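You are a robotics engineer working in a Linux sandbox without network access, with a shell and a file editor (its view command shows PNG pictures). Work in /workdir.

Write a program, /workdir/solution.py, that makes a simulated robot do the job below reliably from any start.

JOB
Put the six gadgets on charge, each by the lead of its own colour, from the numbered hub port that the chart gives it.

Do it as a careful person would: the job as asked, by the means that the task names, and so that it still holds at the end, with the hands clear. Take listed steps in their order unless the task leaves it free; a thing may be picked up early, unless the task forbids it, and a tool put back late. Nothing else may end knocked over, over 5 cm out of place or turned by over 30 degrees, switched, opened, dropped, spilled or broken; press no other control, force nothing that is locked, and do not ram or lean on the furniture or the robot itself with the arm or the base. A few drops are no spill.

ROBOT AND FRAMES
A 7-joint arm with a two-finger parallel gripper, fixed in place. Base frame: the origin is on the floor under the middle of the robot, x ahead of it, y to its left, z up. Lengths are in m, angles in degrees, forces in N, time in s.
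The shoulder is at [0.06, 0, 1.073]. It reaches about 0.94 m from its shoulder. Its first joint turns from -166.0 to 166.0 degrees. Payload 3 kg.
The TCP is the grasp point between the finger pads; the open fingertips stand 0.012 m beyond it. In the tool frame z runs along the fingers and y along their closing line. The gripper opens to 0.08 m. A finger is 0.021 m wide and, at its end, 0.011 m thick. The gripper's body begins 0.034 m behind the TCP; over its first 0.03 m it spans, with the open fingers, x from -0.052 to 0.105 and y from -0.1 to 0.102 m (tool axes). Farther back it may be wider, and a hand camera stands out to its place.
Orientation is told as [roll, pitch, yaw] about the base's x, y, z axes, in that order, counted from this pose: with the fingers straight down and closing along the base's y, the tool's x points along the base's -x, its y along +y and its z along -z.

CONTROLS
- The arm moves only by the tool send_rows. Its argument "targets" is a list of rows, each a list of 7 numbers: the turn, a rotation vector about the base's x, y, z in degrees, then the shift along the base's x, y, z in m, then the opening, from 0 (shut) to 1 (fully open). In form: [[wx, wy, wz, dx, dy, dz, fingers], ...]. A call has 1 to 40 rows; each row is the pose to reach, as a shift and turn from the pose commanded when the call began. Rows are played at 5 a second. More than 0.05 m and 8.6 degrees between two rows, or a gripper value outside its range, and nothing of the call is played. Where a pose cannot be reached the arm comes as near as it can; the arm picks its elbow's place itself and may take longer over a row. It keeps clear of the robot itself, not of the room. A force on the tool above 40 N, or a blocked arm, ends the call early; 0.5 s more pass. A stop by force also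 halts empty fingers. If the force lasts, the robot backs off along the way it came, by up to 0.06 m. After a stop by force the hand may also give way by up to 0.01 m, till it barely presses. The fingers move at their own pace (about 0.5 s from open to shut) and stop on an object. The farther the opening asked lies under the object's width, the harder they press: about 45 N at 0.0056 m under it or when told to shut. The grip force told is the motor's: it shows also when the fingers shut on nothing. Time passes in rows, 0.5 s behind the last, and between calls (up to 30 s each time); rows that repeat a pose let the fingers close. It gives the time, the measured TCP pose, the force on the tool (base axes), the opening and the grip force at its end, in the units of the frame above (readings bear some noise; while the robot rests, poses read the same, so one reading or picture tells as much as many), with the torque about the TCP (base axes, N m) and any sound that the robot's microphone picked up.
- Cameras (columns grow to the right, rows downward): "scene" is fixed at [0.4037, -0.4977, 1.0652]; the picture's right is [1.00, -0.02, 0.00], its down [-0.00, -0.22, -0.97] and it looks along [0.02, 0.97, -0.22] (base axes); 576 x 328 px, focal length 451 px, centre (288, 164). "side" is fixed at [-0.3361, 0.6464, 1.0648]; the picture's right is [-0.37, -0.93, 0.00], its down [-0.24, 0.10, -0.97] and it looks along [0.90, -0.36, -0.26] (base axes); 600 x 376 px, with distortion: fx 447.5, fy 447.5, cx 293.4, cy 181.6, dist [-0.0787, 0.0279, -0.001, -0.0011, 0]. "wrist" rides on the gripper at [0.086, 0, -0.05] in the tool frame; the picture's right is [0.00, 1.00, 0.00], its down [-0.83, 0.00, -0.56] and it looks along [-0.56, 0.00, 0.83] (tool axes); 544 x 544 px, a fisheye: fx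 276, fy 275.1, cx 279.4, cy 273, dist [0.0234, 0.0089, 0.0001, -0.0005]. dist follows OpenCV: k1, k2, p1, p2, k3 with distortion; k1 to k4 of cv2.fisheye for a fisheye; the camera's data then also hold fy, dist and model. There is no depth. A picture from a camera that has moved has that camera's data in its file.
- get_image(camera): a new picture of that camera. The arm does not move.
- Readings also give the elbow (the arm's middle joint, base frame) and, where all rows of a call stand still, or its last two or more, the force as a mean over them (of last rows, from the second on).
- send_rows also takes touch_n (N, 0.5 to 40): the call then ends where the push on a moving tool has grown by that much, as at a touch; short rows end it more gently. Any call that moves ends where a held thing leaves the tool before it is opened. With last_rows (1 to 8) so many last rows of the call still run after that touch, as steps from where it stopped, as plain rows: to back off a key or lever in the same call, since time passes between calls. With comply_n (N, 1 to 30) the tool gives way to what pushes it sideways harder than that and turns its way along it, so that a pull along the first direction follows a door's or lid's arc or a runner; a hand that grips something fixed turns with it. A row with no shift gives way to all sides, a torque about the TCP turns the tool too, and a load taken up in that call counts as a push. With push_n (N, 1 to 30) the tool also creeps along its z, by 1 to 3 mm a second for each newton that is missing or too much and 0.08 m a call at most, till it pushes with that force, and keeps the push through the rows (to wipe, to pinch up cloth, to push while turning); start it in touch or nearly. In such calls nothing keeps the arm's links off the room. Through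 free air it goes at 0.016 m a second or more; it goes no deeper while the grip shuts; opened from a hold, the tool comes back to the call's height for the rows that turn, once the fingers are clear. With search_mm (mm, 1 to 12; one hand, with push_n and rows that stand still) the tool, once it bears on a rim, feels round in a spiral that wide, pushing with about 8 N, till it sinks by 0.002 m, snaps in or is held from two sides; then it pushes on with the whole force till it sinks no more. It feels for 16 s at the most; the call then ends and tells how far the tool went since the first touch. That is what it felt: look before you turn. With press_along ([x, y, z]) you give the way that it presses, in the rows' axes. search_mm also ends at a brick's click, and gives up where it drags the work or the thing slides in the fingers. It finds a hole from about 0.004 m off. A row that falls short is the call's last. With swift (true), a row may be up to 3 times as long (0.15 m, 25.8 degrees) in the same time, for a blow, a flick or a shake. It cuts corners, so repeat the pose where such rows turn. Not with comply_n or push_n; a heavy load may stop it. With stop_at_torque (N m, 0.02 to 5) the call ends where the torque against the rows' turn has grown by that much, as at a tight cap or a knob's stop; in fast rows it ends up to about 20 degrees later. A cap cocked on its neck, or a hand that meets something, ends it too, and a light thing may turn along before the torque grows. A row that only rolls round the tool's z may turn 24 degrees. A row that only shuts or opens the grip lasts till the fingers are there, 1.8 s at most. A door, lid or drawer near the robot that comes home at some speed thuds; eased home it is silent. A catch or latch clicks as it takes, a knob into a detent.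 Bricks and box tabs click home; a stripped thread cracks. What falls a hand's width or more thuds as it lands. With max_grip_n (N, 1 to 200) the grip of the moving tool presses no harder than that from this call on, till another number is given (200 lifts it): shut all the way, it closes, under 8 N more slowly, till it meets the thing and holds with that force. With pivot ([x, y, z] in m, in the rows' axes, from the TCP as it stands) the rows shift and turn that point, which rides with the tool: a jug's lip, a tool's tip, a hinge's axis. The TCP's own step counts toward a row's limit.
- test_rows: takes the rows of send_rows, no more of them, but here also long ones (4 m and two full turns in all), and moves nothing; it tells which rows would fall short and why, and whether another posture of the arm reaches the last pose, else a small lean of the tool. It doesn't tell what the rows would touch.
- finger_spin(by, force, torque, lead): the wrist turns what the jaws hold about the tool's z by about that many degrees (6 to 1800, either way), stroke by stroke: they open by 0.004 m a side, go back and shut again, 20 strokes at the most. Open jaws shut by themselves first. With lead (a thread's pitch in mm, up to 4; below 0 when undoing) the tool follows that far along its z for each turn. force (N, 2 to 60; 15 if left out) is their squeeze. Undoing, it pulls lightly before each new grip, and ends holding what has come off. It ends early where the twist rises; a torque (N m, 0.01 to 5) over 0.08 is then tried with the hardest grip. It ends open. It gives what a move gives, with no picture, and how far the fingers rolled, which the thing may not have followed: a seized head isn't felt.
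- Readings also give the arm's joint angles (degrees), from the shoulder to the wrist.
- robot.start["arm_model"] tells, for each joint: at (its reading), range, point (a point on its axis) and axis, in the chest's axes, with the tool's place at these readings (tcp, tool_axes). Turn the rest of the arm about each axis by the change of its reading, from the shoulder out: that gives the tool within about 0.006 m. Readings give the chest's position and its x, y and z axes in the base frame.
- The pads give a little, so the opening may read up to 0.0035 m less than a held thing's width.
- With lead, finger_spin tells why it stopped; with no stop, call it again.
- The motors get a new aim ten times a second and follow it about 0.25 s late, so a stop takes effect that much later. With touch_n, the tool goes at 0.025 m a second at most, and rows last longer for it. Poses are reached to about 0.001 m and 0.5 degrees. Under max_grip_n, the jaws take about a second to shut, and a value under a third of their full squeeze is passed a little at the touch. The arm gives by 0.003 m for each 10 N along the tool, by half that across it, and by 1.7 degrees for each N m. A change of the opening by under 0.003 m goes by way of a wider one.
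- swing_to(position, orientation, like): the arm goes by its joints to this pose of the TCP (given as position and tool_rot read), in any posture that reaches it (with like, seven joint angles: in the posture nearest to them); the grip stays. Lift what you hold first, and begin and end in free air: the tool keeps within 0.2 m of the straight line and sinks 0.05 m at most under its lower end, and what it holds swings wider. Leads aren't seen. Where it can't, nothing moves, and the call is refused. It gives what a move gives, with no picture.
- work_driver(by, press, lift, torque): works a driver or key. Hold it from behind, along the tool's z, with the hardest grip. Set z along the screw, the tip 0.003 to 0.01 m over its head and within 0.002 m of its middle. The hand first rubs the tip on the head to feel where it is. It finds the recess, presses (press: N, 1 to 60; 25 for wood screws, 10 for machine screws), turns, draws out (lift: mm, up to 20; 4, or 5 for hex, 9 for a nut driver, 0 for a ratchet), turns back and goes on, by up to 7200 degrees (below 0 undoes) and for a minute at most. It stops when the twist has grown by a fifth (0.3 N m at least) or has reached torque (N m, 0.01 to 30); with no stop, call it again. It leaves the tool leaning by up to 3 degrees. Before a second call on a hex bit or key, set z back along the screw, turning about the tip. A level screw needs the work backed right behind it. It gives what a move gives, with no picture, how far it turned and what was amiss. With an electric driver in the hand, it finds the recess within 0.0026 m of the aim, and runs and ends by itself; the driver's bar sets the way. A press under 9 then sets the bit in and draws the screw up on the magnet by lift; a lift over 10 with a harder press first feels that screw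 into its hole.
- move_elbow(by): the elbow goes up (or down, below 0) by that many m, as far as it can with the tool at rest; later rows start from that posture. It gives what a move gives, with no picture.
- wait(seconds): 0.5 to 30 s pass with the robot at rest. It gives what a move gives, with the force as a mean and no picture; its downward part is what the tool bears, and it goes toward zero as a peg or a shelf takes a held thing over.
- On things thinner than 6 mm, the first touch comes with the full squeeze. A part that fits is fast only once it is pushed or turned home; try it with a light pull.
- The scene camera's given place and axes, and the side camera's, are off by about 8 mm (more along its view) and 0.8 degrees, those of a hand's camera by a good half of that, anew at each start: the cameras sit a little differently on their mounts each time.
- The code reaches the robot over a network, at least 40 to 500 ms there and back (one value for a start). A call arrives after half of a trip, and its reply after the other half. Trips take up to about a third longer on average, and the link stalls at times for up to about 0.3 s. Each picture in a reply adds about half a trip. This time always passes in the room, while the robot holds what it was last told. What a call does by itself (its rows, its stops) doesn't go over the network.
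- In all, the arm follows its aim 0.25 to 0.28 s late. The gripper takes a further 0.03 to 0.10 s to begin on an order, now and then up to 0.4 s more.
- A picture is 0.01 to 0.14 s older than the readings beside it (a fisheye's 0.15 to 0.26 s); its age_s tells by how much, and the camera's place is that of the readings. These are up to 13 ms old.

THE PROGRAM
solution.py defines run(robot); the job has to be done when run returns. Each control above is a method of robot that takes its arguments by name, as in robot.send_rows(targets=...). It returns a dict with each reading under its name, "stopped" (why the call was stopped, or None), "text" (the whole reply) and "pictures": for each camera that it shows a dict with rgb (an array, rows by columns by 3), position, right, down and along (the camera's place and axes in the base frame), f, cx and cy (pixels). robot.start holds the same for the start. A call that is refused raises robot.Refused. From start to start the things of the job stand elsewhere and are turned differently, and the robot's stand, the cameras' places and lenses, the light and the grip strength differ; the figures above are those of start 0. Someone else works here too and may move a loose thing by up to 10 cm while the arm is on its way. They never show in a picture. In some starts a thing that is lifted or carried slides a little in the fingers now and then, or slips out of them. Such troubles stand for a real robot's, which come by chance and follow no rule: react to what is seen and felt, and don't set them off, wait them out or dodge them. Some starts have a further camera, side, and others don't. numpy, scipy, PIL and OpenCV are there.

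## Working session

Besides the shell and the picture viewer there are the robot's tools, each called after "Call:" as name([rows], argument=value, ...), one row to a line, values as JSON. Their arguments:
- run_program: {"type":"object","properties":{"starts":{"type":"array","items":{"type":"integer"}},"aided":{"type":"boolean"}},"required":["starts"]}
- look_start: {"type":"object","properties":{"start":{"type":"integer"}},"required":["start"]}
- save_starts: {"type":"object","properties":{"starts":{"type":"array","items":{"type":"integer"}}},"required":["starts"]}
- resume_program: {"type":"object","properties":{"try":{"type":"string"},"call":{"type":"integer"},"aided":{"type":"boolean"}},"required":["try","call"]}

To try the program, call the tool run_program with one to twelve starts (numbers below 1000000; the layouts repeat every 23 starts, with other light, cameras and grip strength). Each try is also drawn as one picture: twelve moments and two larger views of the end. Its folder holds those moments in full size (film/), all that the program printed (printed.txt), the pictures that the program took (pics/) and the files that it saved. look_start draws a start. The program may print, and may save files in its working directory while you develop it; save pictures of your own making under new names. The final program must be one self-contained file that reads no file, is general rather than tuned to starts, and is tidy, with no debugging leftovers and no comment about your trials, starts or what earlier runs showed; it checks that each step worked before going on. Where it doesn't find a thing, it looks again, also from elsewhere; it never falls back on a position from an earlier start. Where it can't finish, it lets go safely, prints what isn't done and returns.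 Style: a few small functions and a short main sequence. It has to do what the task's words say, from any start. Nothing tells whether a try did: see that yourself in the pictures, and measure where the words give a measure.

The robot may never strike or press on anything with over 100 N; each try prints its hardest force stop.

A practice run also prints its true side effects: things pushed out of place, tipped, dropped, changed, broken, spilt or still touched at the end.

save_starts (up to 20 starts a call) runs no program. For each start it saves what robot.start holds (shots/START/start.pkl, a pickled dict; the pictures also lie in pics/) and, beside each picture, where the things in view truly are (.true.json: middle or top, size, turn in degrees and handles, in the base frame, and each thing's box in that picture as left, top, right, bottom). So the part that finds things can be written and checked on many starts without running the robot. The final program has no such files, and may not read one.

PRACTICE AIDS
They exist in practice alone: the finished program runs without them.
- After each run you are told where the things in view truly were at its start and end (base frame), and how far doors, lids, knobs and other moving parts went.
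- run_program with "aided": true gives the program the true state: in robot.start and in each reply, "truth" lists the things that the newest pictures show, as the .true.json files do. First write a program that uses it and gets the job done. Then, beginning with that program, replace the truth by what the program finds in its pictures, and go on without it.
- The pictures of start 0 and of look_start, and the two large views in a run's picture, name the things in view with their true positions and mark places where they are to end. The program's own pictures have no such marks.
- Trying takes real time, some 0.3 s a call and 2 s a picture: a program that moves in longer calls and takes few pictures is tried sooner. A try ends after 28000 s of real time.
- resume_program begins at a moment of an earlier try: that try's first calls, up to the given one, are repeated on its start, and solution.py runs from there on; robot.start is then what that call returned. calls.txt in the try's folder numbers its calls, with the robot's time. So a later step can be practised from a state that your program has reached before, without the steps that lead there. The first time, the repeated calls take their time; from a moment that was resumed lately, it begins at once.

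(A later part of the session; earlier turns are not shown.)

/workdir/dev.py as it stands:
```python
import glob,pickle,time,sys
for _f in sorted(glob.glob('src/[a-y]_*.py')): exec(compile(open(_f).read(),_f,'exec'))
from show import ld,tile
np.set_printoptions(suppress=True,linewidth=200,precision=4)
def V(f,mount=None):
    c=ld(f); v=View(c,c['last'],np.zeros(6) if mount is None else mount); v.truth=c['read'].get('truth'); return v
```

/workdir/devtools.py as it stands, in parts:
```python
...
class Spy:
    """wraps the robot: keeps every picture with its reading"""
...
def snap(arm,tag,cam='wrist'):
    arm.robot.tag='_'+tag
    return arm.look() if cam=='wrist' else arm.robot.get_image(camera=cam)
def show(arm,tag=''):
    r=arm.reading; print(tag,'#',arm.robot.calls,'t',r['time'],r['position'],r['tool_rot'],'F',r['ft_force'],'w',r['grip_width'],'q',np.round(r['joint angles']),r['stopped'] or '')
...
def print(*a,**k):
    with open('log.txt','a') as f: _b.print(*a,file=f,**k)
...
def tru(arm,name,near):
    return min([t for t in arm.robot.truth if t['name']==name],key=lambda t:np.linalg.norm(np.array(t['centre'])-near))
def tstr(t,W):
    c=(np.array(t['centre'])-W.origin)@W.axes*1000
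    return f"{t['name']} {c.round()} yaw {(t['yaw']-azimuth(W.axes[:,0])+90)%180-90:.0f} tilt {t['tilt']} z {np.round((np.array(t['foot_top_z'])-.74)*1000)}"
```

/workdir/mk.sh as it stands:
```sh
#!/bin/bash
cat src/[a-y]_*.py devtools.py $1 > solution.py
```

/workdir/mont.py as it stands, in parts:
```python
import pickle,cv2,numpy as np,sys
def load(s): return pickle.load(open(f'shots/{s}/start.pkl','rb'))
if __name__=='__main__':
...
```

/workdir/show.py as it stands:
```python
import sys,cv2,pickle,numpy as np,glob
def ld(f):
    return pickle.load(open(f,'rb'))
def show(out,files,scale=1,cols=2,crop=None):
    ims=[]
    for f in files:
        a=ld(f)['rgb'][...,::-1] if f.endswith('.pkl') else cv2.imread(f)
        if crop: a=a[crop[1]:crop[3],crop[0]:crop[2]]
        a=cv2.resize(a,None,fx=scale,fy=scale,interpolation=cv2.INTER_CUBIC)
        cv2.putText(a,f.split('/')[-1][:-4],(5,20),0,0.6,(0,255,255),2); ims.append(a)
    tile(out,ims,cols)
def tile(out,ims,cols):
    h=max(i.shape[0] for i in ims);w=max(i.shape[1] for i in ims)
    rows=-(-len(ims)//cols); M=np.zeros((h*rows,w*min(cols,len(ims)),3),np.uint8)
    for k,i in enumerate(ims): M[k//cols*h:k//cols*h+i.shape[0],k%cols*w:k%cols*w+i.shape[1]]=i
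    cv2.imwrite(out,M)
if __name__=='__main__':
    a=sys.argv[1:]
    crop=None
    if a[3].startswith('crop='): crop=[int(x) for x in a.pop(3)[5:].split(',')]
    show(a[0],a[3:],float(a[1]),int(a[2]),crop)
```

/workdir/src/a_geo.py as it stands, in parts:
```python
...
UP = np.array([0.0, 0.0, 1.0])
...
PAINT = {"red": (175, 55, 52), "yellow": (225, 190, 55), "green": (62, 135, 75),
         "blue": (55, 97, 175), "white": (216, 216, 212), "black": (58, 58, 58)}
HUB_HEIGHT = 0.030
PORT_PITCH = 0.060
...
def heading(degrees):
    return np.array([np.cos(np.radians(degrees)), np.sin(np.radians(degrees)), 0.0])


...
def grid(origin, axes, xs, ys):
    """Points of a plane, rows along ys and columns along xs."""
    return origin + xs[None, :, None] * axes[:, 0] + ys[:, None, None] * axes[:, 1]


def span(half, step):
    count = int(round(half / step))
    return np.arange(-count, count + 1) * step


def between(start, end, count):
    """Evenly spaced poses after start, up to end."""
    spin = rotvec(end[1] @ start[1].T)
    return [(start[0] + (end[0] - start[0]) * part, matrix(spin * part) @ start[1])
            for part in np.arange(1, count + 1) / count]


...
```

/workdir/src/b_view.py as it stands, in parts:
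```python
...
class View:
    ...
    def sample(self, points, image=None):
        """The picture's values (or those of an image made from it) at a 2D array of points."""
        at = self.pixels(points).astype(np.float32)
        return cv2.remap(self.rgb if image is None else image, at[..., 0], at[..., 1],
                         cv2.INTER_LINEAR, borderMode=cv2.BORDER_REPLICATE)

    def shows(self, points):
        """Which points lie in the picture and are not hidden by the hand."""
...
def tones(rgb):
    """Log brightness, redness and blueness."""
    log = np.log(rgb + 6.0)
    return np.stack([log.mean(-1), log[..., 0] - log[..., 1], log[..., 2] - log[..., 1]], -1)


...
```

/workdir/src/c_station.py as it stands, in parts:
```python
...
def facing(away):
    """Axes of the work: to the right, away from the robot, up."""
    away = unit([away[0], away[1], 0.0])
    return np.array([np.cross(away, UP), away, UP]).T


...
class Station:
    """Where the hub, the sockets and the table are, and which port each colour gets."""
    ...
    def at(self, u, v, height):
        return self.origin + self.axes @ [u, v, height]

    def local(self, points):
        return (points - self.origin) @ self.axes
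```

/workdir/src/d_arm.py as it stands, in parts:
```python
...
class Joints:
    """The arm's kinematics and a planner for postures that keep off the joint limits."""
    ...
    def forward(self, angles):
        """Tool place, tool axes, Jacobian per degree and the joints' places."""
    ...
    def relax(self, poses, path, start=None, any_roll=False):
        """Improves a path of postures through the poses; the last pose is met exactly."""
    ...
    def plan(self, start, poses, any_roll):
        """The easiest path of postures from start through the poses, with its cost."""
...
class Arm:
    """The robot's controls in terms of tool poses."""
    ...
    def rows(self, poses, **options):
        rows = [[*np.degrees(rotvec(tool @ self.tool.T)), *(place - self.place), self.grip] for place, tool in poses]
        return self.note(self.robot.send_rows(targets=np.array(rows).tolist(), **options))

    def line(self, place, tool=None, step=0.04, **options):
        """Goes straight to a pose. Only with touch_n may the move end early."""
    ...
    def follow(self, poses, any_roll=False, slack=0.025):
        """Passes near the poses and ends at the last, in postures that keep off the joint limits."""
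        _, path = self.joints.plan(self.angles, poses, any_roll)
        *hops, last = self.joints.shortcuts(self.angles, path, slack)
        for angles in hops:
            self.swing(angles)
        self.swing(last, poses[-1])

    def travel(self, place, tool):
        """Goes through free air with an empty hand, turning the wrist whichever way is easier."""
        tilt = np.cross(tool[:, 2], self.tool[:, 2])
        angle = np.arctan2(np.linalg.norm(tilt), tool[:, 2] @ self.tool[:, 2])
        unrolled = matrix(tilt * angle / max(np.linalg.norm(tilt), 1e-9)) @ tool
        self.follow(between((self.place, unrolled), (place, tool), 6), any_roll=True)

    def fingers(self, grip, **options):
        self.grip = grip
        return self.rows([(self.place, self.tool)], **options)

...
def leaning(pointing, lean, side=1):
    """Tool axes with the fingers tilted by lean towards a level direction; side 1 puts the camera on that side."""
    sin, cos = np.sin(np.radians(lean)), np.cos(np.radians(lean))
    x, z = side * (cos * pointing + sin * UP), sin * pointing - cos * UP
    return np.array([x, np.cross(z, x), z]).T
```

```bash
cd /workdir; for s in 0 6 21 22; do echo == $s; cut -c1-330 runs/010_start$s/log.txt; done; python3 show.py v/a.png 0.85 3 runs/010_start{6,21}/*_{rolled,laid,back,end}.pkl
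```

```text
== 0
[0.5238 0.4307 0.7394] 44.94688457479539 [ 0.0026  0.0046 -0.0062 -0.0013 -0.0031  0.0023] {'blue': 0, 'red': 1, 'yellow': 2, 'green': 3, 'black': 4, 'white': 5} {'yellow': [52.6, 64.9, 107.8], 'green': [-52.3, 64.9, 87.9], 'white': [157.6, 64.9, 102.9], 'red': [-262.3, 64.9, 107.5], 'blue': [-157.1, 64.7, 152.7], 'black': [262.
red hub plug [ 47. -92.   5.] yaw 22 tilt 90 z [0. 8.]
down # 22 t 41.8 [0.4875, 0.3226, 0.7559] [-0.1, 44.9, -113.1] F [-0.4, -0.6, 0.9] w 0.0317 q [ 50.  33. -15. 130. 131.  36.  28.] 
shut # 23 t 43.1 [0.4873, 0.3229, 0.756] [-0.1, 44.9, -113.1] F [0.0, -0.1, 0.2] w 0.0149 q [ 50.  33. -15. 130. 131.  36.  28.] 
hub plug [ 46. -92.   5.] yaw 23 tilt 90 z [0. 9.]
== 6
[0.5577 0.5377 0.7407] 44.996802106618496 [ 0.0004  0.0012 -0.0022 -0.0007 -0.0016 -0.    ] {'blue': 0, 'red': 1, 'yellow': 2, 'green': 3, 'black': 4, 'white': 5} {'yellow': [52.8, 64.4, 108.1], 'green': [-52.1, 64.6, 88.3], 'white': [157.7, 64.4, 103.1], 'red': [-261.5, 64.3, 108.8], 'blue': [-156.8, 64.1, 153.2], 'black': [262
green hub plug [257. -99.   3.] yaw -1 tilt 90 z [0. 8.]
down # 24 t 41.8 [0.6614, 0.2789, 0.7567] [0.3, 45.0, -135.9] F [0.6, 0.8, 0.7] w 0.0322 q [ -26.   68.   45.   97. -143.    6.  -97.] 
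shut # 25 t 43.0 [0.6613, 0.2789, 0.7569] [0.2, 45.0, -135.6] F [0.8, -0.1, -0.6] w 0.0147 q [ -25.   68.   45.   97. -143.    6.  -97.] 
hub plug [257. -99.   3.] yaw -1 tilt 90 z [0. 9.]
high # 28 t 48.0 [0.6185, 0.2362, 1.0806] [-0.4, 45.0, -135.3] F [0.1, -0.1, -0.2] w 0.0147 q [ -68.   49.   91.  129.  -72.   22. -158.] 
roll 1 20.536647600971214
roll -1 51.782113500555646
rolled # 33 t 59.5 [0.4374, 0.3745, 1.0811] [-0.2, -45.0, 45.4] F [-0.3, 0.2, -0.7] w 0.0147 q [-12. -24.  63. 143.  79.  12. -61.] 
gadget plug [  12. -166.   48.] yaw 88 tilt 5 z [34. 64.]
laid # 38 t 67.2 [0.5701, 0.5078, 0.8395] [0.3, -45.0, 44.7] F [0.5, -1.1, 0.1] w 0.0151 q [  62.   46.  -13.   91.  130.    2. -118.] 
hub plug [30. -0. 58.] yaw 0 tilt 1 z [43. 76.] [ 0.0296 -0.0134  0.0684]
touch # 42 t 71.6 [0.5705, 0.5073, 0.7956] [0.0, -45.2, 45.0] F [-0.3, 0.3, 0.4] w 0.0147 q [  67.   52.  -20.   89.  137.    6. -120.] stopped in row 7: the force on the tool changed by as much as was asked; the commanded pose now lies on the row's line, as far along as the tool got
[ 0.0305 -0.0124  0.0549] None
search # 43 t 75.1 [0.5702, 0.5069, 0.787] [0.2, -47.0, 44.8] F [-0.3, 0.8, 0.5] w 0.0147 q [  70.   54.  -24.   90.  143.   10. -122.] stopped in row 3: it sank and bears again, or is held from two sides; the commanded pose is now the measured one
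[ 0.0306 -0.0129  0.0463] , 9.5, -122.3]
elbow: [0.1956, 0.2718, 1.1973]
joints allow a turn about the tool's z of: [270.0, -140.0]
the tool went since the first touch: [-0.0005, -0.0003, -0.0067]
chest position: [-0.0002, 0.0001, 1.073]
chest axes: [[1.0, 0.0, 0.0], [0.0, 1.0, 0.0], [0.0, 0.0, 1.0]]
heard: snap
stopped in row 3: it sank and bears again, or is held from two sides; the commanded pose is now the measured one
hub plug [30. -0. 37.] yaw 0 tilt 2 z [21. 54.]
open # 44 t 76.2 [0.5702, 0.5069, 0.7869] [0.1, -46.9, 44.8] F [0.0, -0.5, 0.1] w 0.0316 q [  70.   54.  -24.   90.  143.    9. -122.] 
[ 0.0306 -0.0129  0.0462]
hub plug [30. -0. 37.] yaw 0 tilt 2 z [21. 54.]
['gadget plug [  70. -101.    3.] yaw 20 tilt 90 z [0. 8.]', 'gadget plug [-256.   -5.    3.] yaw 18 tilt 90 z [0. 8.]', 'gadget plug [  -2. -142.    8.] yaw 48 tilt 78 z [-1. 19.]', 'gadget plug [-117. -173.    3.] yaw -3 tilt 90 z [0. 8.]', 'gadget plug [ -48. -100.    3.] yaw -10 tilt 90 z [0. 8.]']
== 21
[0.6299 0.468  0.7388] 44.98242596862014 [-0.0021  0.0026 -0.0013 -0.0013  0.0034  0.0033] {'blue': 0, 'red': 1, 'yellow': 2, 'green': 3, 'black': 4, 'white': 5} {'green': [-52.5, 64.7, 88.1], 'yellow': [52.7, 64.6, 108.3], 'white': [157.9, 64.6, 103.4], 'red': [-261.9, 64.2, 109.3], 'blue': [-157.3, 64.2, 153.6], 'black': [262.
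yellow hub plug [-174. -106.    5.] yaw -4 tilt 90 z [0. 8.]
down # 23 t 36.9 [0.424, 0.5091, 0.7561] [0.0, 45.2, -139.0] F [-0.7, 0.1, 0.9] w 0.0312 q [  35.   43.   18.  111. -144.   24.  -37.] stopped in row 3: the force on the tool passed its limit at 40 N (the readings are from after the stop); the commanded pose is now the measured one
shut # 24 t 38.0 [0.4239, 0.5091, 0.7561] [0.0, 45.2, -139.0] F [0.0, 0.2, 0.7] w 0.0151 q [  35.   43.   18.  112. -144.   24.  -37.] 
hub plug [-174. -106.    6.] yaw -4 tilt 90 z [0. 9.]
high # 26 t 42.3 [0.3864, 0.4708, 1.0787] [-0.1, 44.9, -135.2] F [0.8, 0.3, 0.1] w 0.0151 q [  48.   -6.    1.  139.  -56.    3. -121.] 
roll 1 3.6607760765616177
roll -1 41.996408086774615
rolled # 29 t 47.7 [0.4671, 0.3478, 1.0784] [-0.1, -45.0, 45.4] F [0.7, 0.4, -0.8] w 0.0152 q [ 49. -12.  -2. 149.  37.  -2. -36.] 
gadget plug [ -88. -163.   52.] yaw 65 tilt 8 z [36. 67.]
laid # 33 t 53.0 [0.6, 0.4803, 0.837] [0.2, -44.8, 44.7] F [0.3, 0.7, 0.2] w 0.0152 q [  62.   46.  -17.   93.  123.    6. -110.] 
hub plug [-30.  -2.  58.] yaw 1 tilt 1 z [40. 74.] [-0.0306 -0.0132  0.0697]
touch # 37 t 56.5 [0.5997, 0.4802, 0.7962] [-0.5, -45.0, 45.6] F [0.5, -0.7, 0.1] w 0.0152 q [  64.   52.  -20.   90.  131.    9. -116.] stopped in row 6: the force on the tool changed by as much as was asked; the commanded pose now lies on the row's line, as far along as the tool got
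[-0.03   -0.0127  0.0574] None
search # 38 t 60.1 [0.5996, 0.4795, 0.7885] [0.2, -46.4, 45.1] F [0.0, -0.4, 0.1] w 0.0152 q [  66.   53.  -23.   91.  136.   12. -119.] stopped in row 3: it sank and bears again, or is held from two sides; the commanded pose is now the measured one
[-0.0295 -0.0133  0.0497]  1.2027]
joints allow a turn about the tool's z of: [280.0, -140.0]
the tool went since the first touch: [-0.0002, -0.0005, -0.0066]
chest position: [0.0001, -0.0002, 1.0731]
chest axes: [[1.0, 0.0, 0.0], [0.0, 1.0, 0.0], [0.0, 0.0, 1.0]]
heard: snap
stops so far: 1, the hardest at 40 N
stopped in row 3: it sank and bears again, or is held from two sides; the commanded pose is now the measured one
hub plug [-30.  -1.  39.] yaw 1 tilt 1 z [21. 54.]
open # 39 t 61.1 [0.5996, 0.4795, 0.7885] [0.2, -46.4, 45.1] F [0.5, -0.1, -0.5] w 0.032 q [  66.   53.  -23.   91.  136.   12. -119.] 
[-0.0295 -0.0133  0.0497]
hub plug [-30.  -1.  39.] yaw 1 tilt 1 z [21. 54.]
['gadget plug [ 76. -88.   5.] yaw 16 tilt 90 z [0. 8.]', 'gadget plug [-240.  -93.    5.] yaw -12 tilt 90 z [0. 8.]', 'gadget plug [ 268. -196.    5.] yaw 14 tilt 90 z [0. 8.]', 'gadget plug [ -83. -158.    6.] yaw 6 tilt 84 z [-1. 10.]', 'gadget plug [-35. -76.   5.] yaw 17 tilt 90 z [0. 8.]']
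== 22
[ 0.6757 -0.1655  0.7405] 0.018304797331843013 [ 0.0055 -0.002  -0.0121  0.001  -0.001   0.0059] {'blue': 0, 'red': 1, 'yellow': 2, 'green': 3, 'black': 4, 'white': 5} {'green': [-52.2, 64.8, 88.2], 'yellow': [52.8, 64.9, 107.9], 'white': [157.9, 64.8, 102.9], 'red': [-261.9, 64.8, 108.6], 'blue': [-156.9, 64.6, 153.4], 'black':
white hub plug [-87. -96.   3.] yaw -8 tilt 90 z [0. 8.]
down # 23 t 33.7 [0.571, -0.0765, 0.7572] [0.0, 44.8, 172.0] F [-0.5, 0.6, 0.3] w 0.0323 q [ 58.  55. -53. 134. 159.  36.  65.] 
shut # 24 t 34.7 [0.5709, -0.0766, 0.7573] [0.0, 44.8, 172.0] F [0.3, -0.6, 0.5] w 0.0148 q [ 58.  55. -53. 134. 159.  36.  65.] 
hub plug [-88. -96.   3.] yaw -6 tilt 90 z [0. 9.]
```

View /workdir/v/a.png

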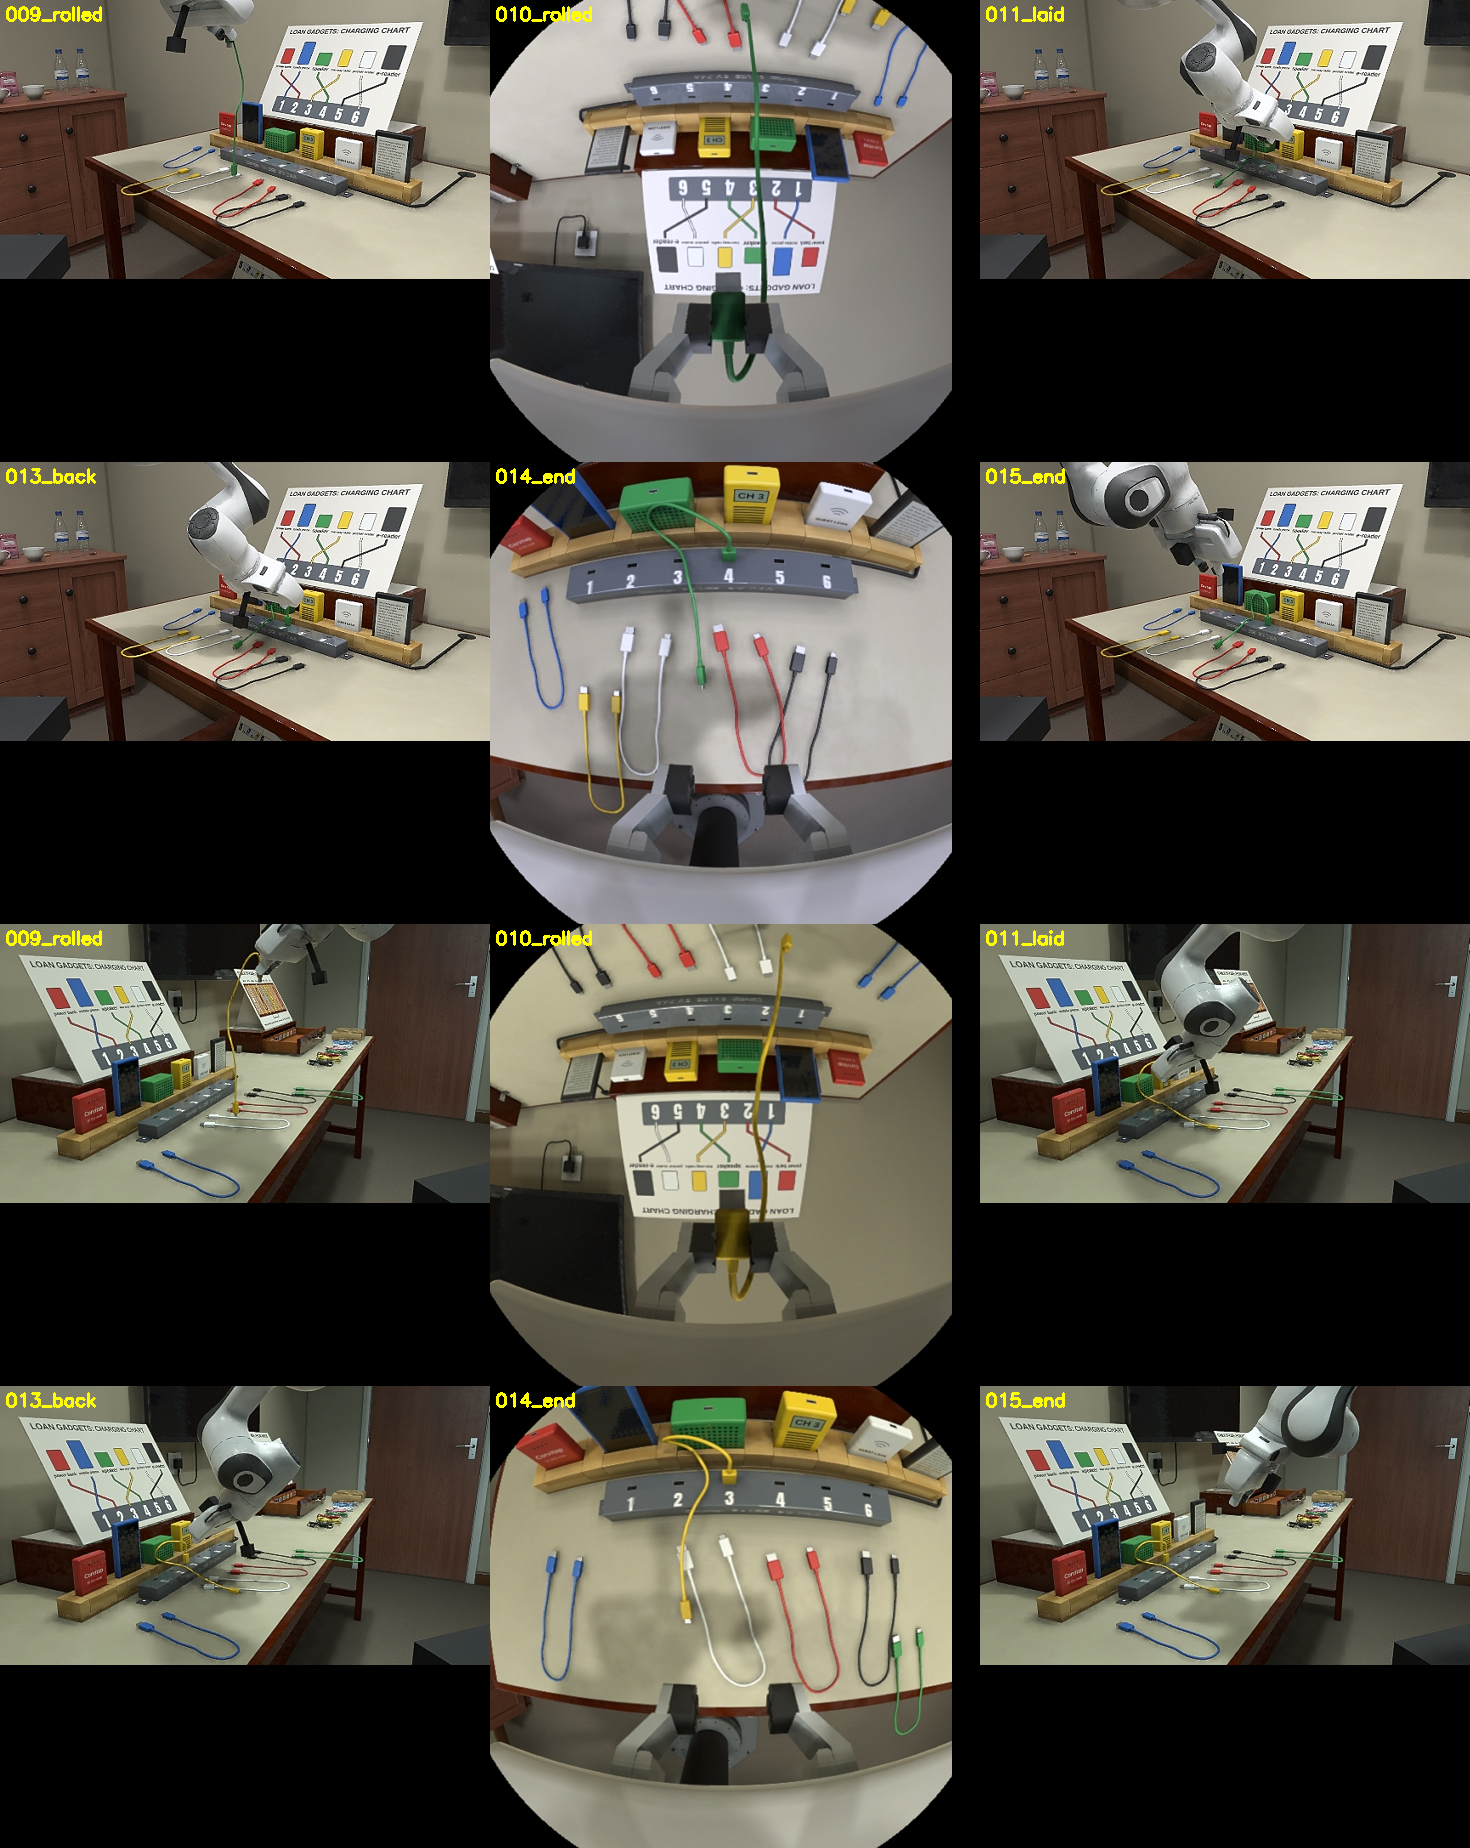

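```bash
cd /workdir; cat > t1.py <<'E'
from dev import *
ims=[]
for s,k in ((0,0),(6,2),(21,3),(22,4)):
    Wd,m=ld(f'runs/010_start{s}/station.pk'); v=V(glob.glob(f'runs/010_start{s}/*pre.pkl')[0],m)
    st=ld(f'shots/{s}/start.pkl'); T=V(f'runs/010_start{s}/001.pkl').truth
    for name in ('hub plug','gadget plug'):
        t=[x for x in T if x['name']==name][k]; c=np.array(t['centre']); c[2]=.747
        B=facing(heading(t['yaw']+90)); im=np.ascontiguousarray(v.sample(grid(c,B,span(.018,.0001),-span(.035,.0001)+-.01))[...,::-1].astype(np.uint8))
        for j in range(0,700,50): cv2.line(im,(0,j),(25 if j==250 else 10,j),(255,0,0),1)
        for j in range(30,360,50): cv2.line(im,(j,0),(j,25 if j==180 else 10),(255,0,0),1)
        ims.append(im[40:640])
tile('v/a.png',ims,4)
E
python3 t1.py
```

```text
(no output)
```

View /workdir/v/a.png

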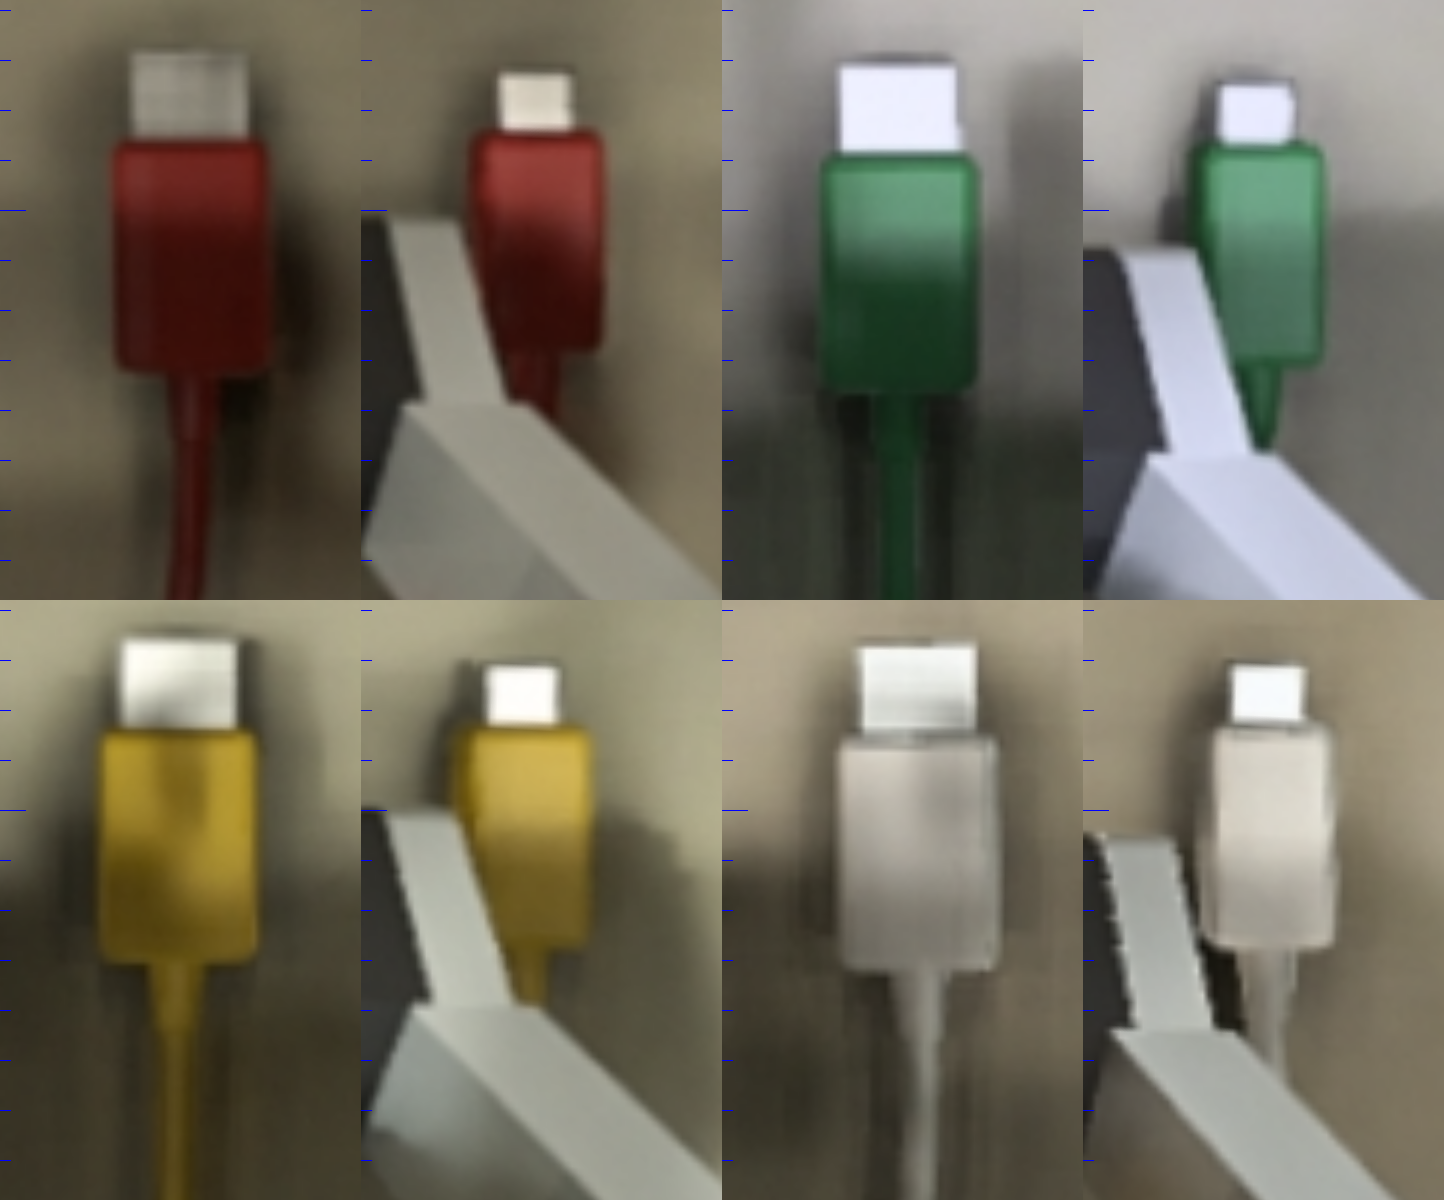

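```bash
cd /workdir; tail -4 runs/010_start21/calls.txt; tail -4 runs/010_start6/calls.txt; cat >> devtools.py <<'E'
def load_station(arm,path):
    d,m=_pk.load(open('/workdir/runs/'+path+'/station.pk','rb')); W=Station.__new__(Station); W.__dict__.update(d); arm.mount[:]=m; return W
E
cat > exp.py <<'E'
def run(robot):
    arm=Arm(Spy(robot)); arm.grip=.4; W=load_station(arm,'010_start21'); v=W.away; W.origin[2]=.74; col='yellow'
    snap(arm,'a')
    t=tru(arm,'gadget plug',W.at(-.08,-.16,0)); print(tstr(t,W))
    d=heading(t['yaw']+90); d*=-np.sign(d@v); c=np.array(t['centre']); tcp=c+d*(0.015-0.007-0.017); tcp[2]=.7567
    R=leaning(d,45)
    arm.travel(tcp+.14*UP,R); arm.grip=.36; arm.line(tcp+.04*UP,R); snap(arm,'pre')
    arm.line(tcp+.005*UP,R,step=.012); arm.line(tcp,R,step=.0012,touch_n=3); show(arm,'down'); snap(arm,'down'); snap(arm,'down','scene');print(tstr(tru(arm,'gadget plug',c),W))
    arm.fingers(0); show(arm,'shut'); print(tstr(tru(arm,'gadget plug',c),W))
    hole=W.sockets[col]; R2=leaning(v,45,-1)
    goal=hole-.0127*v+(.024+.012)*UP; g=W.local(goal); h=W.local(arm.place)
    arm.line(arm.place+.03*UP,step=.015)
    mid=(W.at((h[0]+g[0])/2,-.09,g[2]+.02),leaning(v,0,-1))
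    arm.follow(between((arm.place,arm.tool),mid,3)+between(mid,(goal+.03*UP,R2),4)); show(arm,'over'); snap(arm,'over','scene')
    arm.line(goal,R2,step=.015); snap(arm,'above'); print(tstr(tru(arm,'gadget plug',hole),W),W.local(arm.place),W.local(hole))
    arm.line(goal-.022*UP,R2,step=.003,touch_n=4); show(arm,'touch'); print(W.local(arm.place),arm.reading.get('heard'))
    arm.rows([(arm.place,arm.tool)]*3,push_n=12,search_mm=4,press_along=[0,0,-1]); show(arm,'search'); print(W.local(arm.place),arm.reading.get('heard'),arm.reading.get('the tool went since the first touch'));print(tstr(tru(arm,'gadget plug',hole),W))
    snap(arm,'in','scene')
    arm.fingers(.36); show(arm,'open')
    arm.line(arm.place-.05*arm.tool[:,2]+.02*UP,step=.02); snap(arm,'back','scene')
    arm.travel(W.at(0,-.1,.25),leaning(v,30)); snap(arm,'end'); snap(arm,'end','scene')
    print(tstr(tru(arm,'gadget plug',hole),W),tstr(tru(arm,'hub plug',hole),W))
E
./mk.sh exp.py
```

```text
43 66.8 s swing_to
44 68.5 s swing_to
45 68.8 s get_image
46 69.0 s get_image
47 80.6 s swing_to
48 83.4 s swing_to
49 83.9 s get_image
50 84.2 s get_image
```

Call:
resume_program(try="runs/010_start21", call=44, aided=true)

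```text
start 21: the program ran to its end; ended at 127 s after 25 calls; force stops 0; side effects: none; picture: runs/011_start21/film.png
truly, at the start (base frame, m): charging lead middle [0.547, 0.274, 0.742]; hub plug middle [0.576, 0.378, 0.744], turned -29.0 degrees; gadget plug middle [0.621, 0.352, 0.744], turned -29.0 degrees; charging lead middle [0.293, 0.537, 0.742]; hub plug middle [0.368, 0.616, 0.744], turned -57.0 degrees; gadget plug middle [0.395, 0.572, 0.744], turned -57.0 degrees; charging lead middle [0.605, 0.064, 0.74]; hub plug middle [0.636, 0.167, 0.744], turned -31.0 degrees; gadget plug middle [0.681, 0.14, 0.744], turned -31.0 degrees; charging lead middle [0.37, 0.428, 0.742]; hub plug middle [0.432, 0.516, 0.744], turned -49.0 degrees; gadget plug middle [0.466, 0.476, 0.744], turned -49.0 degrees; charging lead middle [0.481, 0.359, 0.742]; hub plug middle [0.507, 0.464, 0.744], turned -28.0 degrees; gadget plug middle [0.552, 0.439, 0.744], turned -28.0 degrees; charging lead middle [0.623, 0.202, 0.742]
truly, at the end (base frame, m): charging lead middle [0.547, 0.274, 0.742]; hub plug middle [0.576, 0.378, 0.744], turned -29.0 degrees; gadget plug middle [0.621, 0.352, 0.744], turned -29.0 degrees; charging lead middle [0.293, 0.537, 0.742]; hub plug middle [0.368, 0.616, 0.744], turned -57.0 degrees; gadget plug middle [0.395, 0.572, 0.744], turned -57.0 degrees; charging lead middle [0.605, 0.064, 0.74]; hub plug middle [0.636, 0.167, 0.744], turned -31.0 degrees; gadget plug middle [0.681, 0.14, 0.744], turned -31.0 degrees; charging lead middle [0.637, 0.493, 0.789]; hub plug middle [0.608, 0.487, 0.779], turned 135.0 degrees; gadget plug middle [0.743, 0.479, 0.786], turned 9.0 degrees; charging lead middle [0.476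, 0.363, 0.742]; hub plug middle [0.508, 0.465, 0.744], turned -35.0 degrees; gadget plug middle [0.552, 0.439, 0.744], turned -28.0 degrees; charging lead middle [0.623, 0.202, 0.742]
```

```bash
cd /workdir; cut -c1-260 runs/011_start21/log.txt; python3 show.py v/a.png 0.85 3 runs/011_start21/*_{pre,down,above,end}.pkl; python3 show.py v/b.png 2 3 crop=80,20,340,280 runs/011_start21/*_{over,in,back}.pkl; python3 -c "
import cv2,numpy as np
a=cv2.imread('v/a.png');b=cv2.imread('v/b.png');b=cv2.resize(b,(a.shape[1],b.shape[0]*a.shape[1]//b.shape[1]));cv2.imwrite('v/a.png',np.vstack([a,b]))"
```

```text
gadget plug [ -82. -157.    5.] yaw 4 tilt 83 z [-1. 11.]
down # 7 t 90.2 [0.4667, 0.4225, 0.7592] [-0.2, 45.1, 49.2] F [0.4, -0.7, 2.4] w 0.0288 q [49. 63. -4. 66.  1. 96. -4.] stopped in row 4: the force on the tool changed by as much as was asked; the commanded pose now lies on the row's line, as far along as the 
gadget plug [ -83. -157.    5.] yaw 3 tilt 85 z [-1. 10.]
shut # 10 t 91.9 [0.4667, 0.4224, 0.7595] [-0.2, 45.1, 49.2] F [0.2, -0.3, 1.5] w 0.0118 q [49. 63. -4. 66.  1. 96. -4.] 
gadget plug [ -83. -156.    5.] yaw 5 tilt 86 z [ 0. 10.]
over # 13 t 97.5 [0.704, 0.4674, 0.9135] [0.1, -44.8, 44.9] F [0.0, 0.5, 0.8] w 0.0118 q [ 22.  45.  16.  96.   0.  -4. -16.] 
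gadget plug [ 52.  67. 134.] yaw 1 tilt 4 z [119. 149.] [0.0523 0.0514 0.143 ] [0.0527 0.0646 0.1071]
touch # 17 t 101.4 [0.7052, 0.4678, 0.8715] [-0.2, -45.4, 45.1] F [0.0, -0.8, 0.2] w 0.0118 q [ 23.  51.  15.  94.  -1.  -8. -16.] stopped in row 7: the force on the tool changed by as much as was asked; the commanded pose now lies on the row's line, as far al
[0.0534 0.0532 0.1315] None
search # 18 t 118.6 [0.7054, 0.4641, 0.8709] [-0.2, -45.4, 46.5] F [1.7, 0.8, 7.1] w 0.0118 q [ 20.  51.  18.  94.  -2.  -8. -18.] 
[0.0561 0.0507 0.1309] None [0.0006, -0.0039, -0.0004]
gadget plug [ 56.  66. 122.] yaw 2 tilt 4 z [107. 137.]
open # 20 t 120.5 [0.7059, 0.464, 0.8711] [-0.1, -45.4, 46.5] F [-0.1, 0.1, -1.2] w 0.0288 q [ 20.  51.  18.  94.  -2.  -7. -18.] 
gadget plug [72. 88. 46.] yaw 54 tilt 94 z [38. 55.] hub plug [-29.  -2.  39.] yaw 0 tilt 2 z [22. 56.]
```

View /workdir/v/a.png

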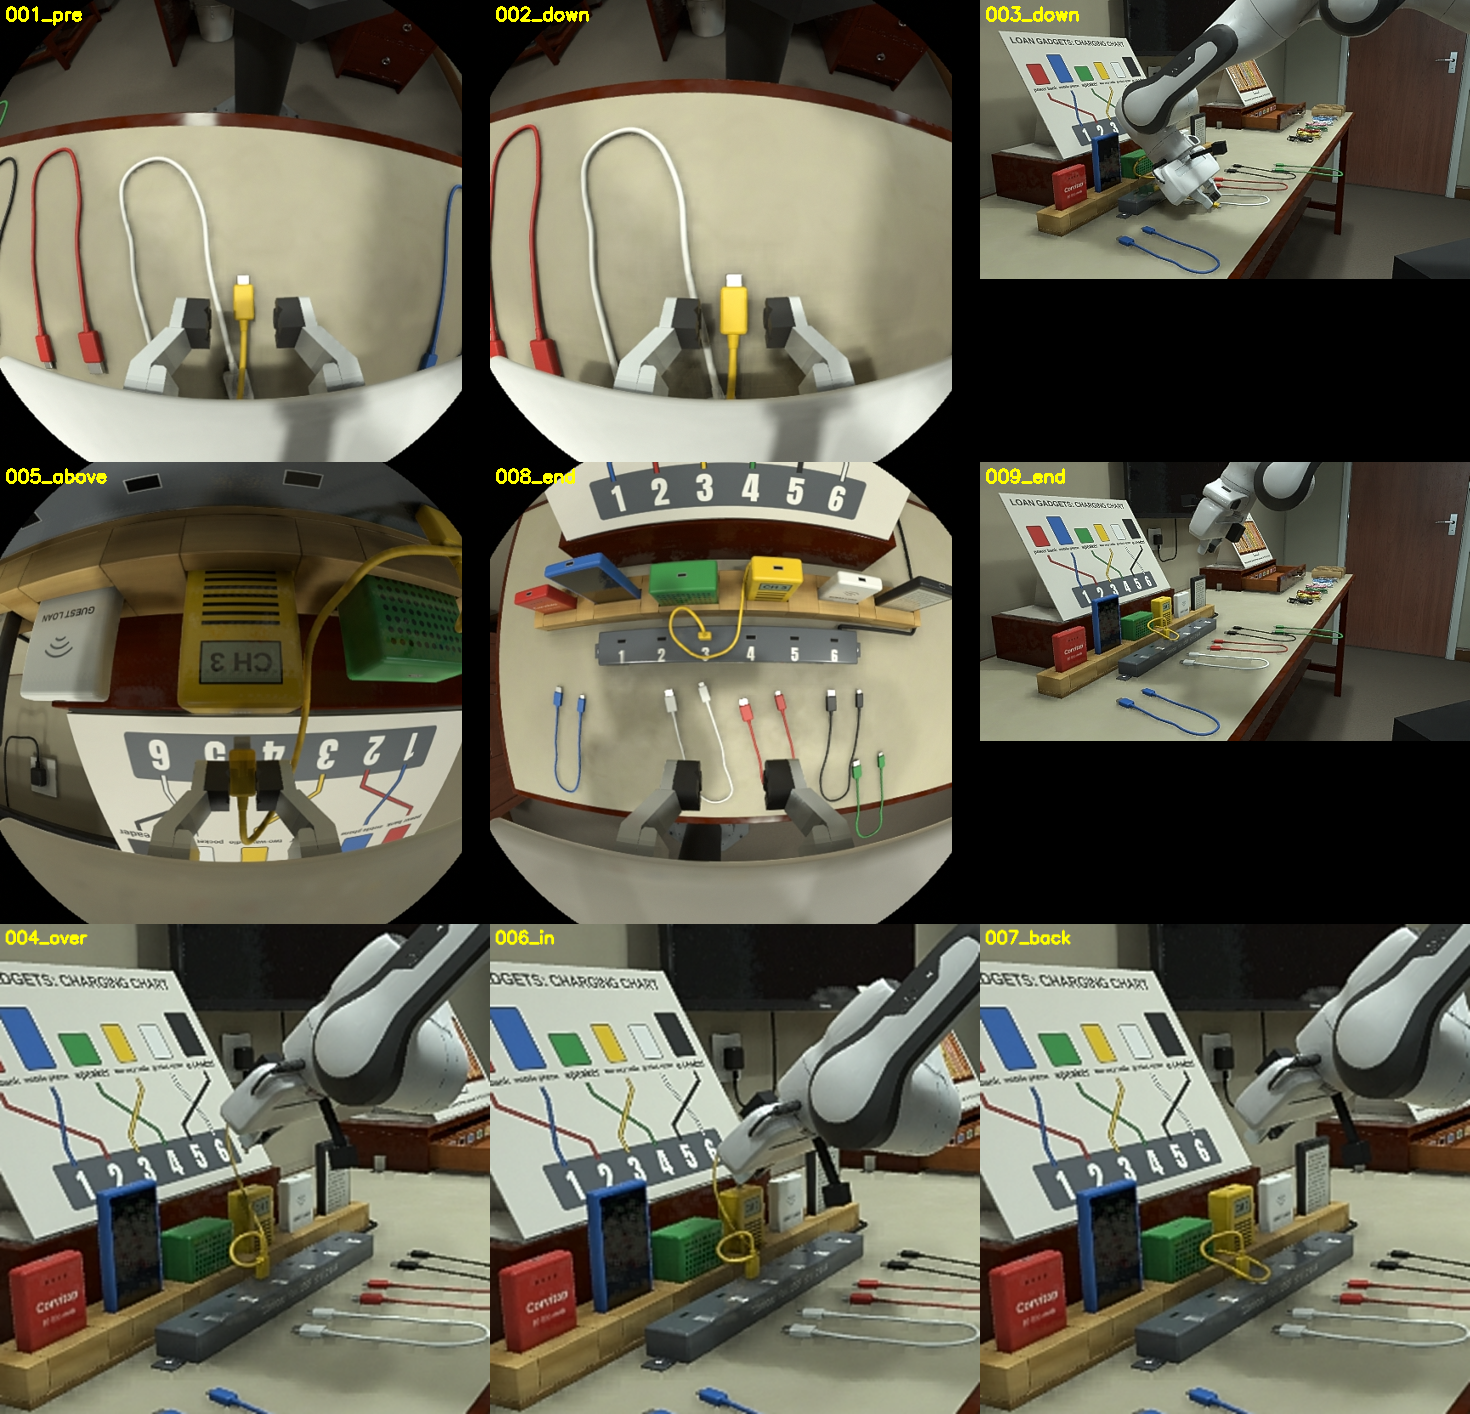

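```bash
cd /workdir; cat > t1.py <<'E'
from dev import *
for s,q,p in((0,[50.,33,-15,130,131,36,28],None),(22,[58.,55,-53,134,159,36,65],None)):
    J=Joints(ld(f'shots/{s}/start.pkl')); d,m=ld(f'runs/010_start{s}/station.pk'); W=Station.__new__(Station); W.__dict__.update(d); v=W.away
    q=np.array(q); p,R=J.forward(q)[:2]; q=J.relax([(p+.03*UP,R)],[q],q)[1][0]; p,R=J.forward(q)[:2]
    for n in (4,10):
        poses=between((p,R),(W.at(W.local(p)[0],-.17,.34),leaning(v,45)),n)
        c,path=J.plan(q,poses,False); print(s,c,q.round())
        for a,b,ps in zip([q,*path],path,poses): print(b.round(),((J.forward(b)[0]-ps[0])*1000).round(),((J.forward((a+b)/2)[0]-(J.forward(a)[0]+J.forward(b)[0])/2)*1000).round())
E
python3 t1.py
```

```text
0 51.674127960385135 [ 49.  28. -14. 132. 128.  33.  30.]
[ 45.  15.  -8. 138. 126.  23.  36.] [ 0. -0.  0.] [0. 2. 0.]
[ 42.   2.  -3. 143. 116.  15.  49.] [ 1. -1.  0.] [-1.  2. -0.]
[  29.   -4.  -10.  144.  -99.  -16. -103.] [-0.  3.  2.] [107. -22.  60.]
[  25.  -13.   -5.  137. -128.  -21.  -69.] [ 0.  0. -0.] [-1.  5.  2.]
0 58.497973501433535 [ 49.  28. -14. 132. 128.  33.  30.]
[ 46.  22. -10. 134. 128.  29.  31.] [0. 0. 0.] [ 0.  0. -0.]
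[ 44.  17.  -7. 137. 127.  25.  33.] [0. 0. 0.] [0. 0. 0.]
[ 42.  12.  -5. 139. 127.  21.  36.] [0. 0. 0.] [0. 0. 0.]
[ 42.   7.  -3. 140. 125.  18.  40.] [0. 0. 0.] [0. 0. 0.]
[ 41.   2.  -2. 142. 122.  15.  43.] [ 1. -1. -0.] [-0.  0.  0.]
[  33.    2.  -13.  149.  -70.  -19. -135.] [0. 3. 2.] [ 96. -61.  30.]
[  37.   -2.  -19.  148.  -82.  -18. -124.] [-0.  1.  2.] [-0.  1.  0.]
[  41.   -7.  -23.  146.  -98.  -16. -107.] [-0.  1.  1.] [-1.  1.  0.]
[  40.  -11.  -21.  142. -115.  -15.  -86.] [-0.  1.  0.] [-1.  1. -0.]
[  33.  -13.  -11.  136. -133.  -20.  -64.] [-0. -0. -0.] [-1.  2.  1.]
22 56.19480860075086 [ 68.  61. -61. 137. 153.  39.  79.]
[ 59.  28. -60. 140. 144.  23.  57.] [ 1. -1.  0.] [-0.  3. -4.]
[ 39.   1. -43. 141. 140.   7.  38.] [-0. -2.  1.] [ -3.   4. -14.]
[  16.  -13.  -39.  158.  -58.   -8. -141.] [3. 1. 2.] [ 21. -98.  22.]
[  24.  -34.  -46.  159.  -63.    6. -146.] [ 0.  0. -0.] [2. 0. 4.]
22 65.58105639290073 [ 68.  61. -61. 137. 153.  39.  79.]
[ 67.  50. -63. 139. 145.  35.  75.] [ 1. -0.  1.] [0. 1. 0.]
[ 65.  38. -64. 141. 143.  29.  66.] [ 1. -0.  0.] [0. 0. 0.]
[ 61.  24. -62. 141. 143.  21.  55.] [ 1. -1.  0.] [ 0.  0. -1.]
[ 50.  11. -53. 140. 143.  12.  44.] [ 1. -1.  0.] [-1.  1. -4.]
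[ 34.   1. -38. 141. 141.   7.  37.] [-0. -2.  1.] [-1.  1. -4.]
[  15.   -3.  -37.  156.  -51.  -15. -144.] [4. 0. 3.] [  12. -113.   24.]
[  12.   -9.  -37.  155.  -70.  -12. -132.] [ 1. -1.  3.] [1. 2. 1.]
[  17.  -15.  -42.  154.  -80.   -8. -124.] [ 1. -0.  1.] [0. 1. 1.]
[  24.  -25.  -49.  156.  -80.   -0. -128.] [ 1. -0.  0.] [ 0. -0.  2.]
[  31.  -39.  -53.  158.  -73.   12. -139.] [ 0.  0. -0.] [ 1. -1.  3.]
```

```bash
cd /workdir; cat > src/e_plugs.py <<'E'
# ---------------------------------------------------------------- leads and plugs

class Patch:
    """A view laid flat on the table round middle, with how much each point looks like each lead."""

    def __init__(self, view, station, middle, reach, step):
        self.axes, self.step, self.eye = station.axes, step, view.eye()
        self.points = grid(np.append(middle[:2], station.origin[2] + 0.005), self.axes,
                           span(reach[0], step), span(reach[1], step))
        self.seen = view.shows(self.points) & ~station.hides(self.eye, self.points)
        rgb = view.sample(self.points)
        ground = self.seen & (station.local(self.points)[..., 1] > TABLE_FRONT)
        plain = np.where(ground[..., None], rgb, np.median(rgb[ground], 0) if ground.any() else 0)
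        self.tone = tones(rgb) - tones(cv2.medianBlur(plain.astype(np.uint8), int(0.045 / step) | 1).astype(np.float32))
        self.like = {colour: likeness(self.tone, colour) * (ground if colour in ("black", "white") else self.seen)
                     for colour in PAINT}
        self.rgb=rgb


def likeness(tone, colour):
    """0 to 1: how much a tone, taken against the table's, is that of a lead."""
    light, red, blue = tone[..., 0], tone[..., 1], tone[..., 2]
    neutral = np.clip(3 - np.hypot(red + 0.03, blue - 0.12) / 0.12, 0, 1)
    if colour == "black":
        return np.clip((-light - 0.3) / 0.45, 0, 1) * neutral
    if colour == "white":
        return np.clip((light + 1.6 * (blue - red) - 0.05) / 0.25, 0, 1) * neutral
    hue = (tones(np.array(PAINT[colour], float)) - tones(np.array(TABLE_PAINT, float)))[1:]
    along, across = red * hue[0] + blue * hue[1], np.abs(red * hue[1] - blue * hue[0])
    return np.clip((along - across) / (hue @ hue) * 2 - 0.25, 0, 1).astype(np.float32)


E
python3 - <<'E'
s=open('src/c_station.py').read()
s=s.replace('''    def local(self, points):
        return (points - self.origin) @ self.axes
''','''    def local(self, points):
        return (points - self.origin) @ self.axes

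    def hides(self, eye, points):
        """Which points are hidden from the eye by the hub or the rack, or lie behind them."""
        eye, points = self.local(eye), self.local(points)
        hidden = np.zeros(points.shape[:-1], bool)
        for part in (0, 0.5, 1):
            u, v, _ = np.moveaxis(points + (eye - points) * part * 0.028 / (eye[2] - 0.005), -1, 0)
            hidden |= (np.abs(u) < 0.19) & (v > -0.036) | (np.abs(u) < 0.33) & (v > 0.022) | (v > 0.1)
            hidden |= (np.abs(u) < 0.207) & (np.abs(v + 0.008) < 0.014)
        return hidden
''')
open('src/c_station.py','w').write(s)
s=open('src/a_geo.py').read()
s=s.replace('HUB_HEIGHT =','TABLE_PAINT = (200, 193, 165)\nTABLE_FRONT = -0.262\nHUB_HEIGHT =')
open('src/a_geo.py','w').write(s)
E
cat >> dev.py <<'E'
def station(path):
    W=Station.__new__(Station)
    if glob.glob(f'runs/{path}/station.pk'): d,m=ld(f'runs/{path}/station.pk'); W.__dict__.update(d)
    else:
        O,A,m=ld(f'runs/{path}/cal.pk'); W.origin=O-.03*UP; W.axes=A; W.right,W.away=A[:,0],A[:,1]
    return W,m
def paint(P):
    im=np.full(P.seen.shape+(3,),110.)*(.5+.5*P.seen[...,None])
    for c,l in P.like.items():
        col={'white':(255,255,255),'black':(0,0,0)}.get(c,PAINT[c]); im=im*(1-l[...,None])+l[...,None]*np.array(col)
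    return np.ascontiguousarray(im[::-1,:,::-1].astype(np.uint8))
def raw(P): return np.ascontiguousarray(P.rgb[::-1,:,::-1].astype(np.uint8))
E
cat > t1.py <<'E'
from dev import *
ims=[]
for s,k in ((0,1),(3,4),(6,9),(20,8),(22,8)):
    W,m=station(f'009_start{s}'); v=V(f'runs/009_start{s}/00{k}_c.pkl',m)
    t=time.time(); P=Patch(v,W,W.at(0,-.13,0),(.42,.18),.001); print(time.time()-t)
    ims+=[raw(P),paint(P)]
tile('v/a.png',[cv2.resize(i,None,fx=.9,fy=.9,interpolation=cv2.INTER_AREA) for i in ims],2)
E
python3 t1.py
```

```text
0.3777029514312744
0.3731515407562256
0.38802051544189453
0.3171393871307373
0.3406870365142822
```

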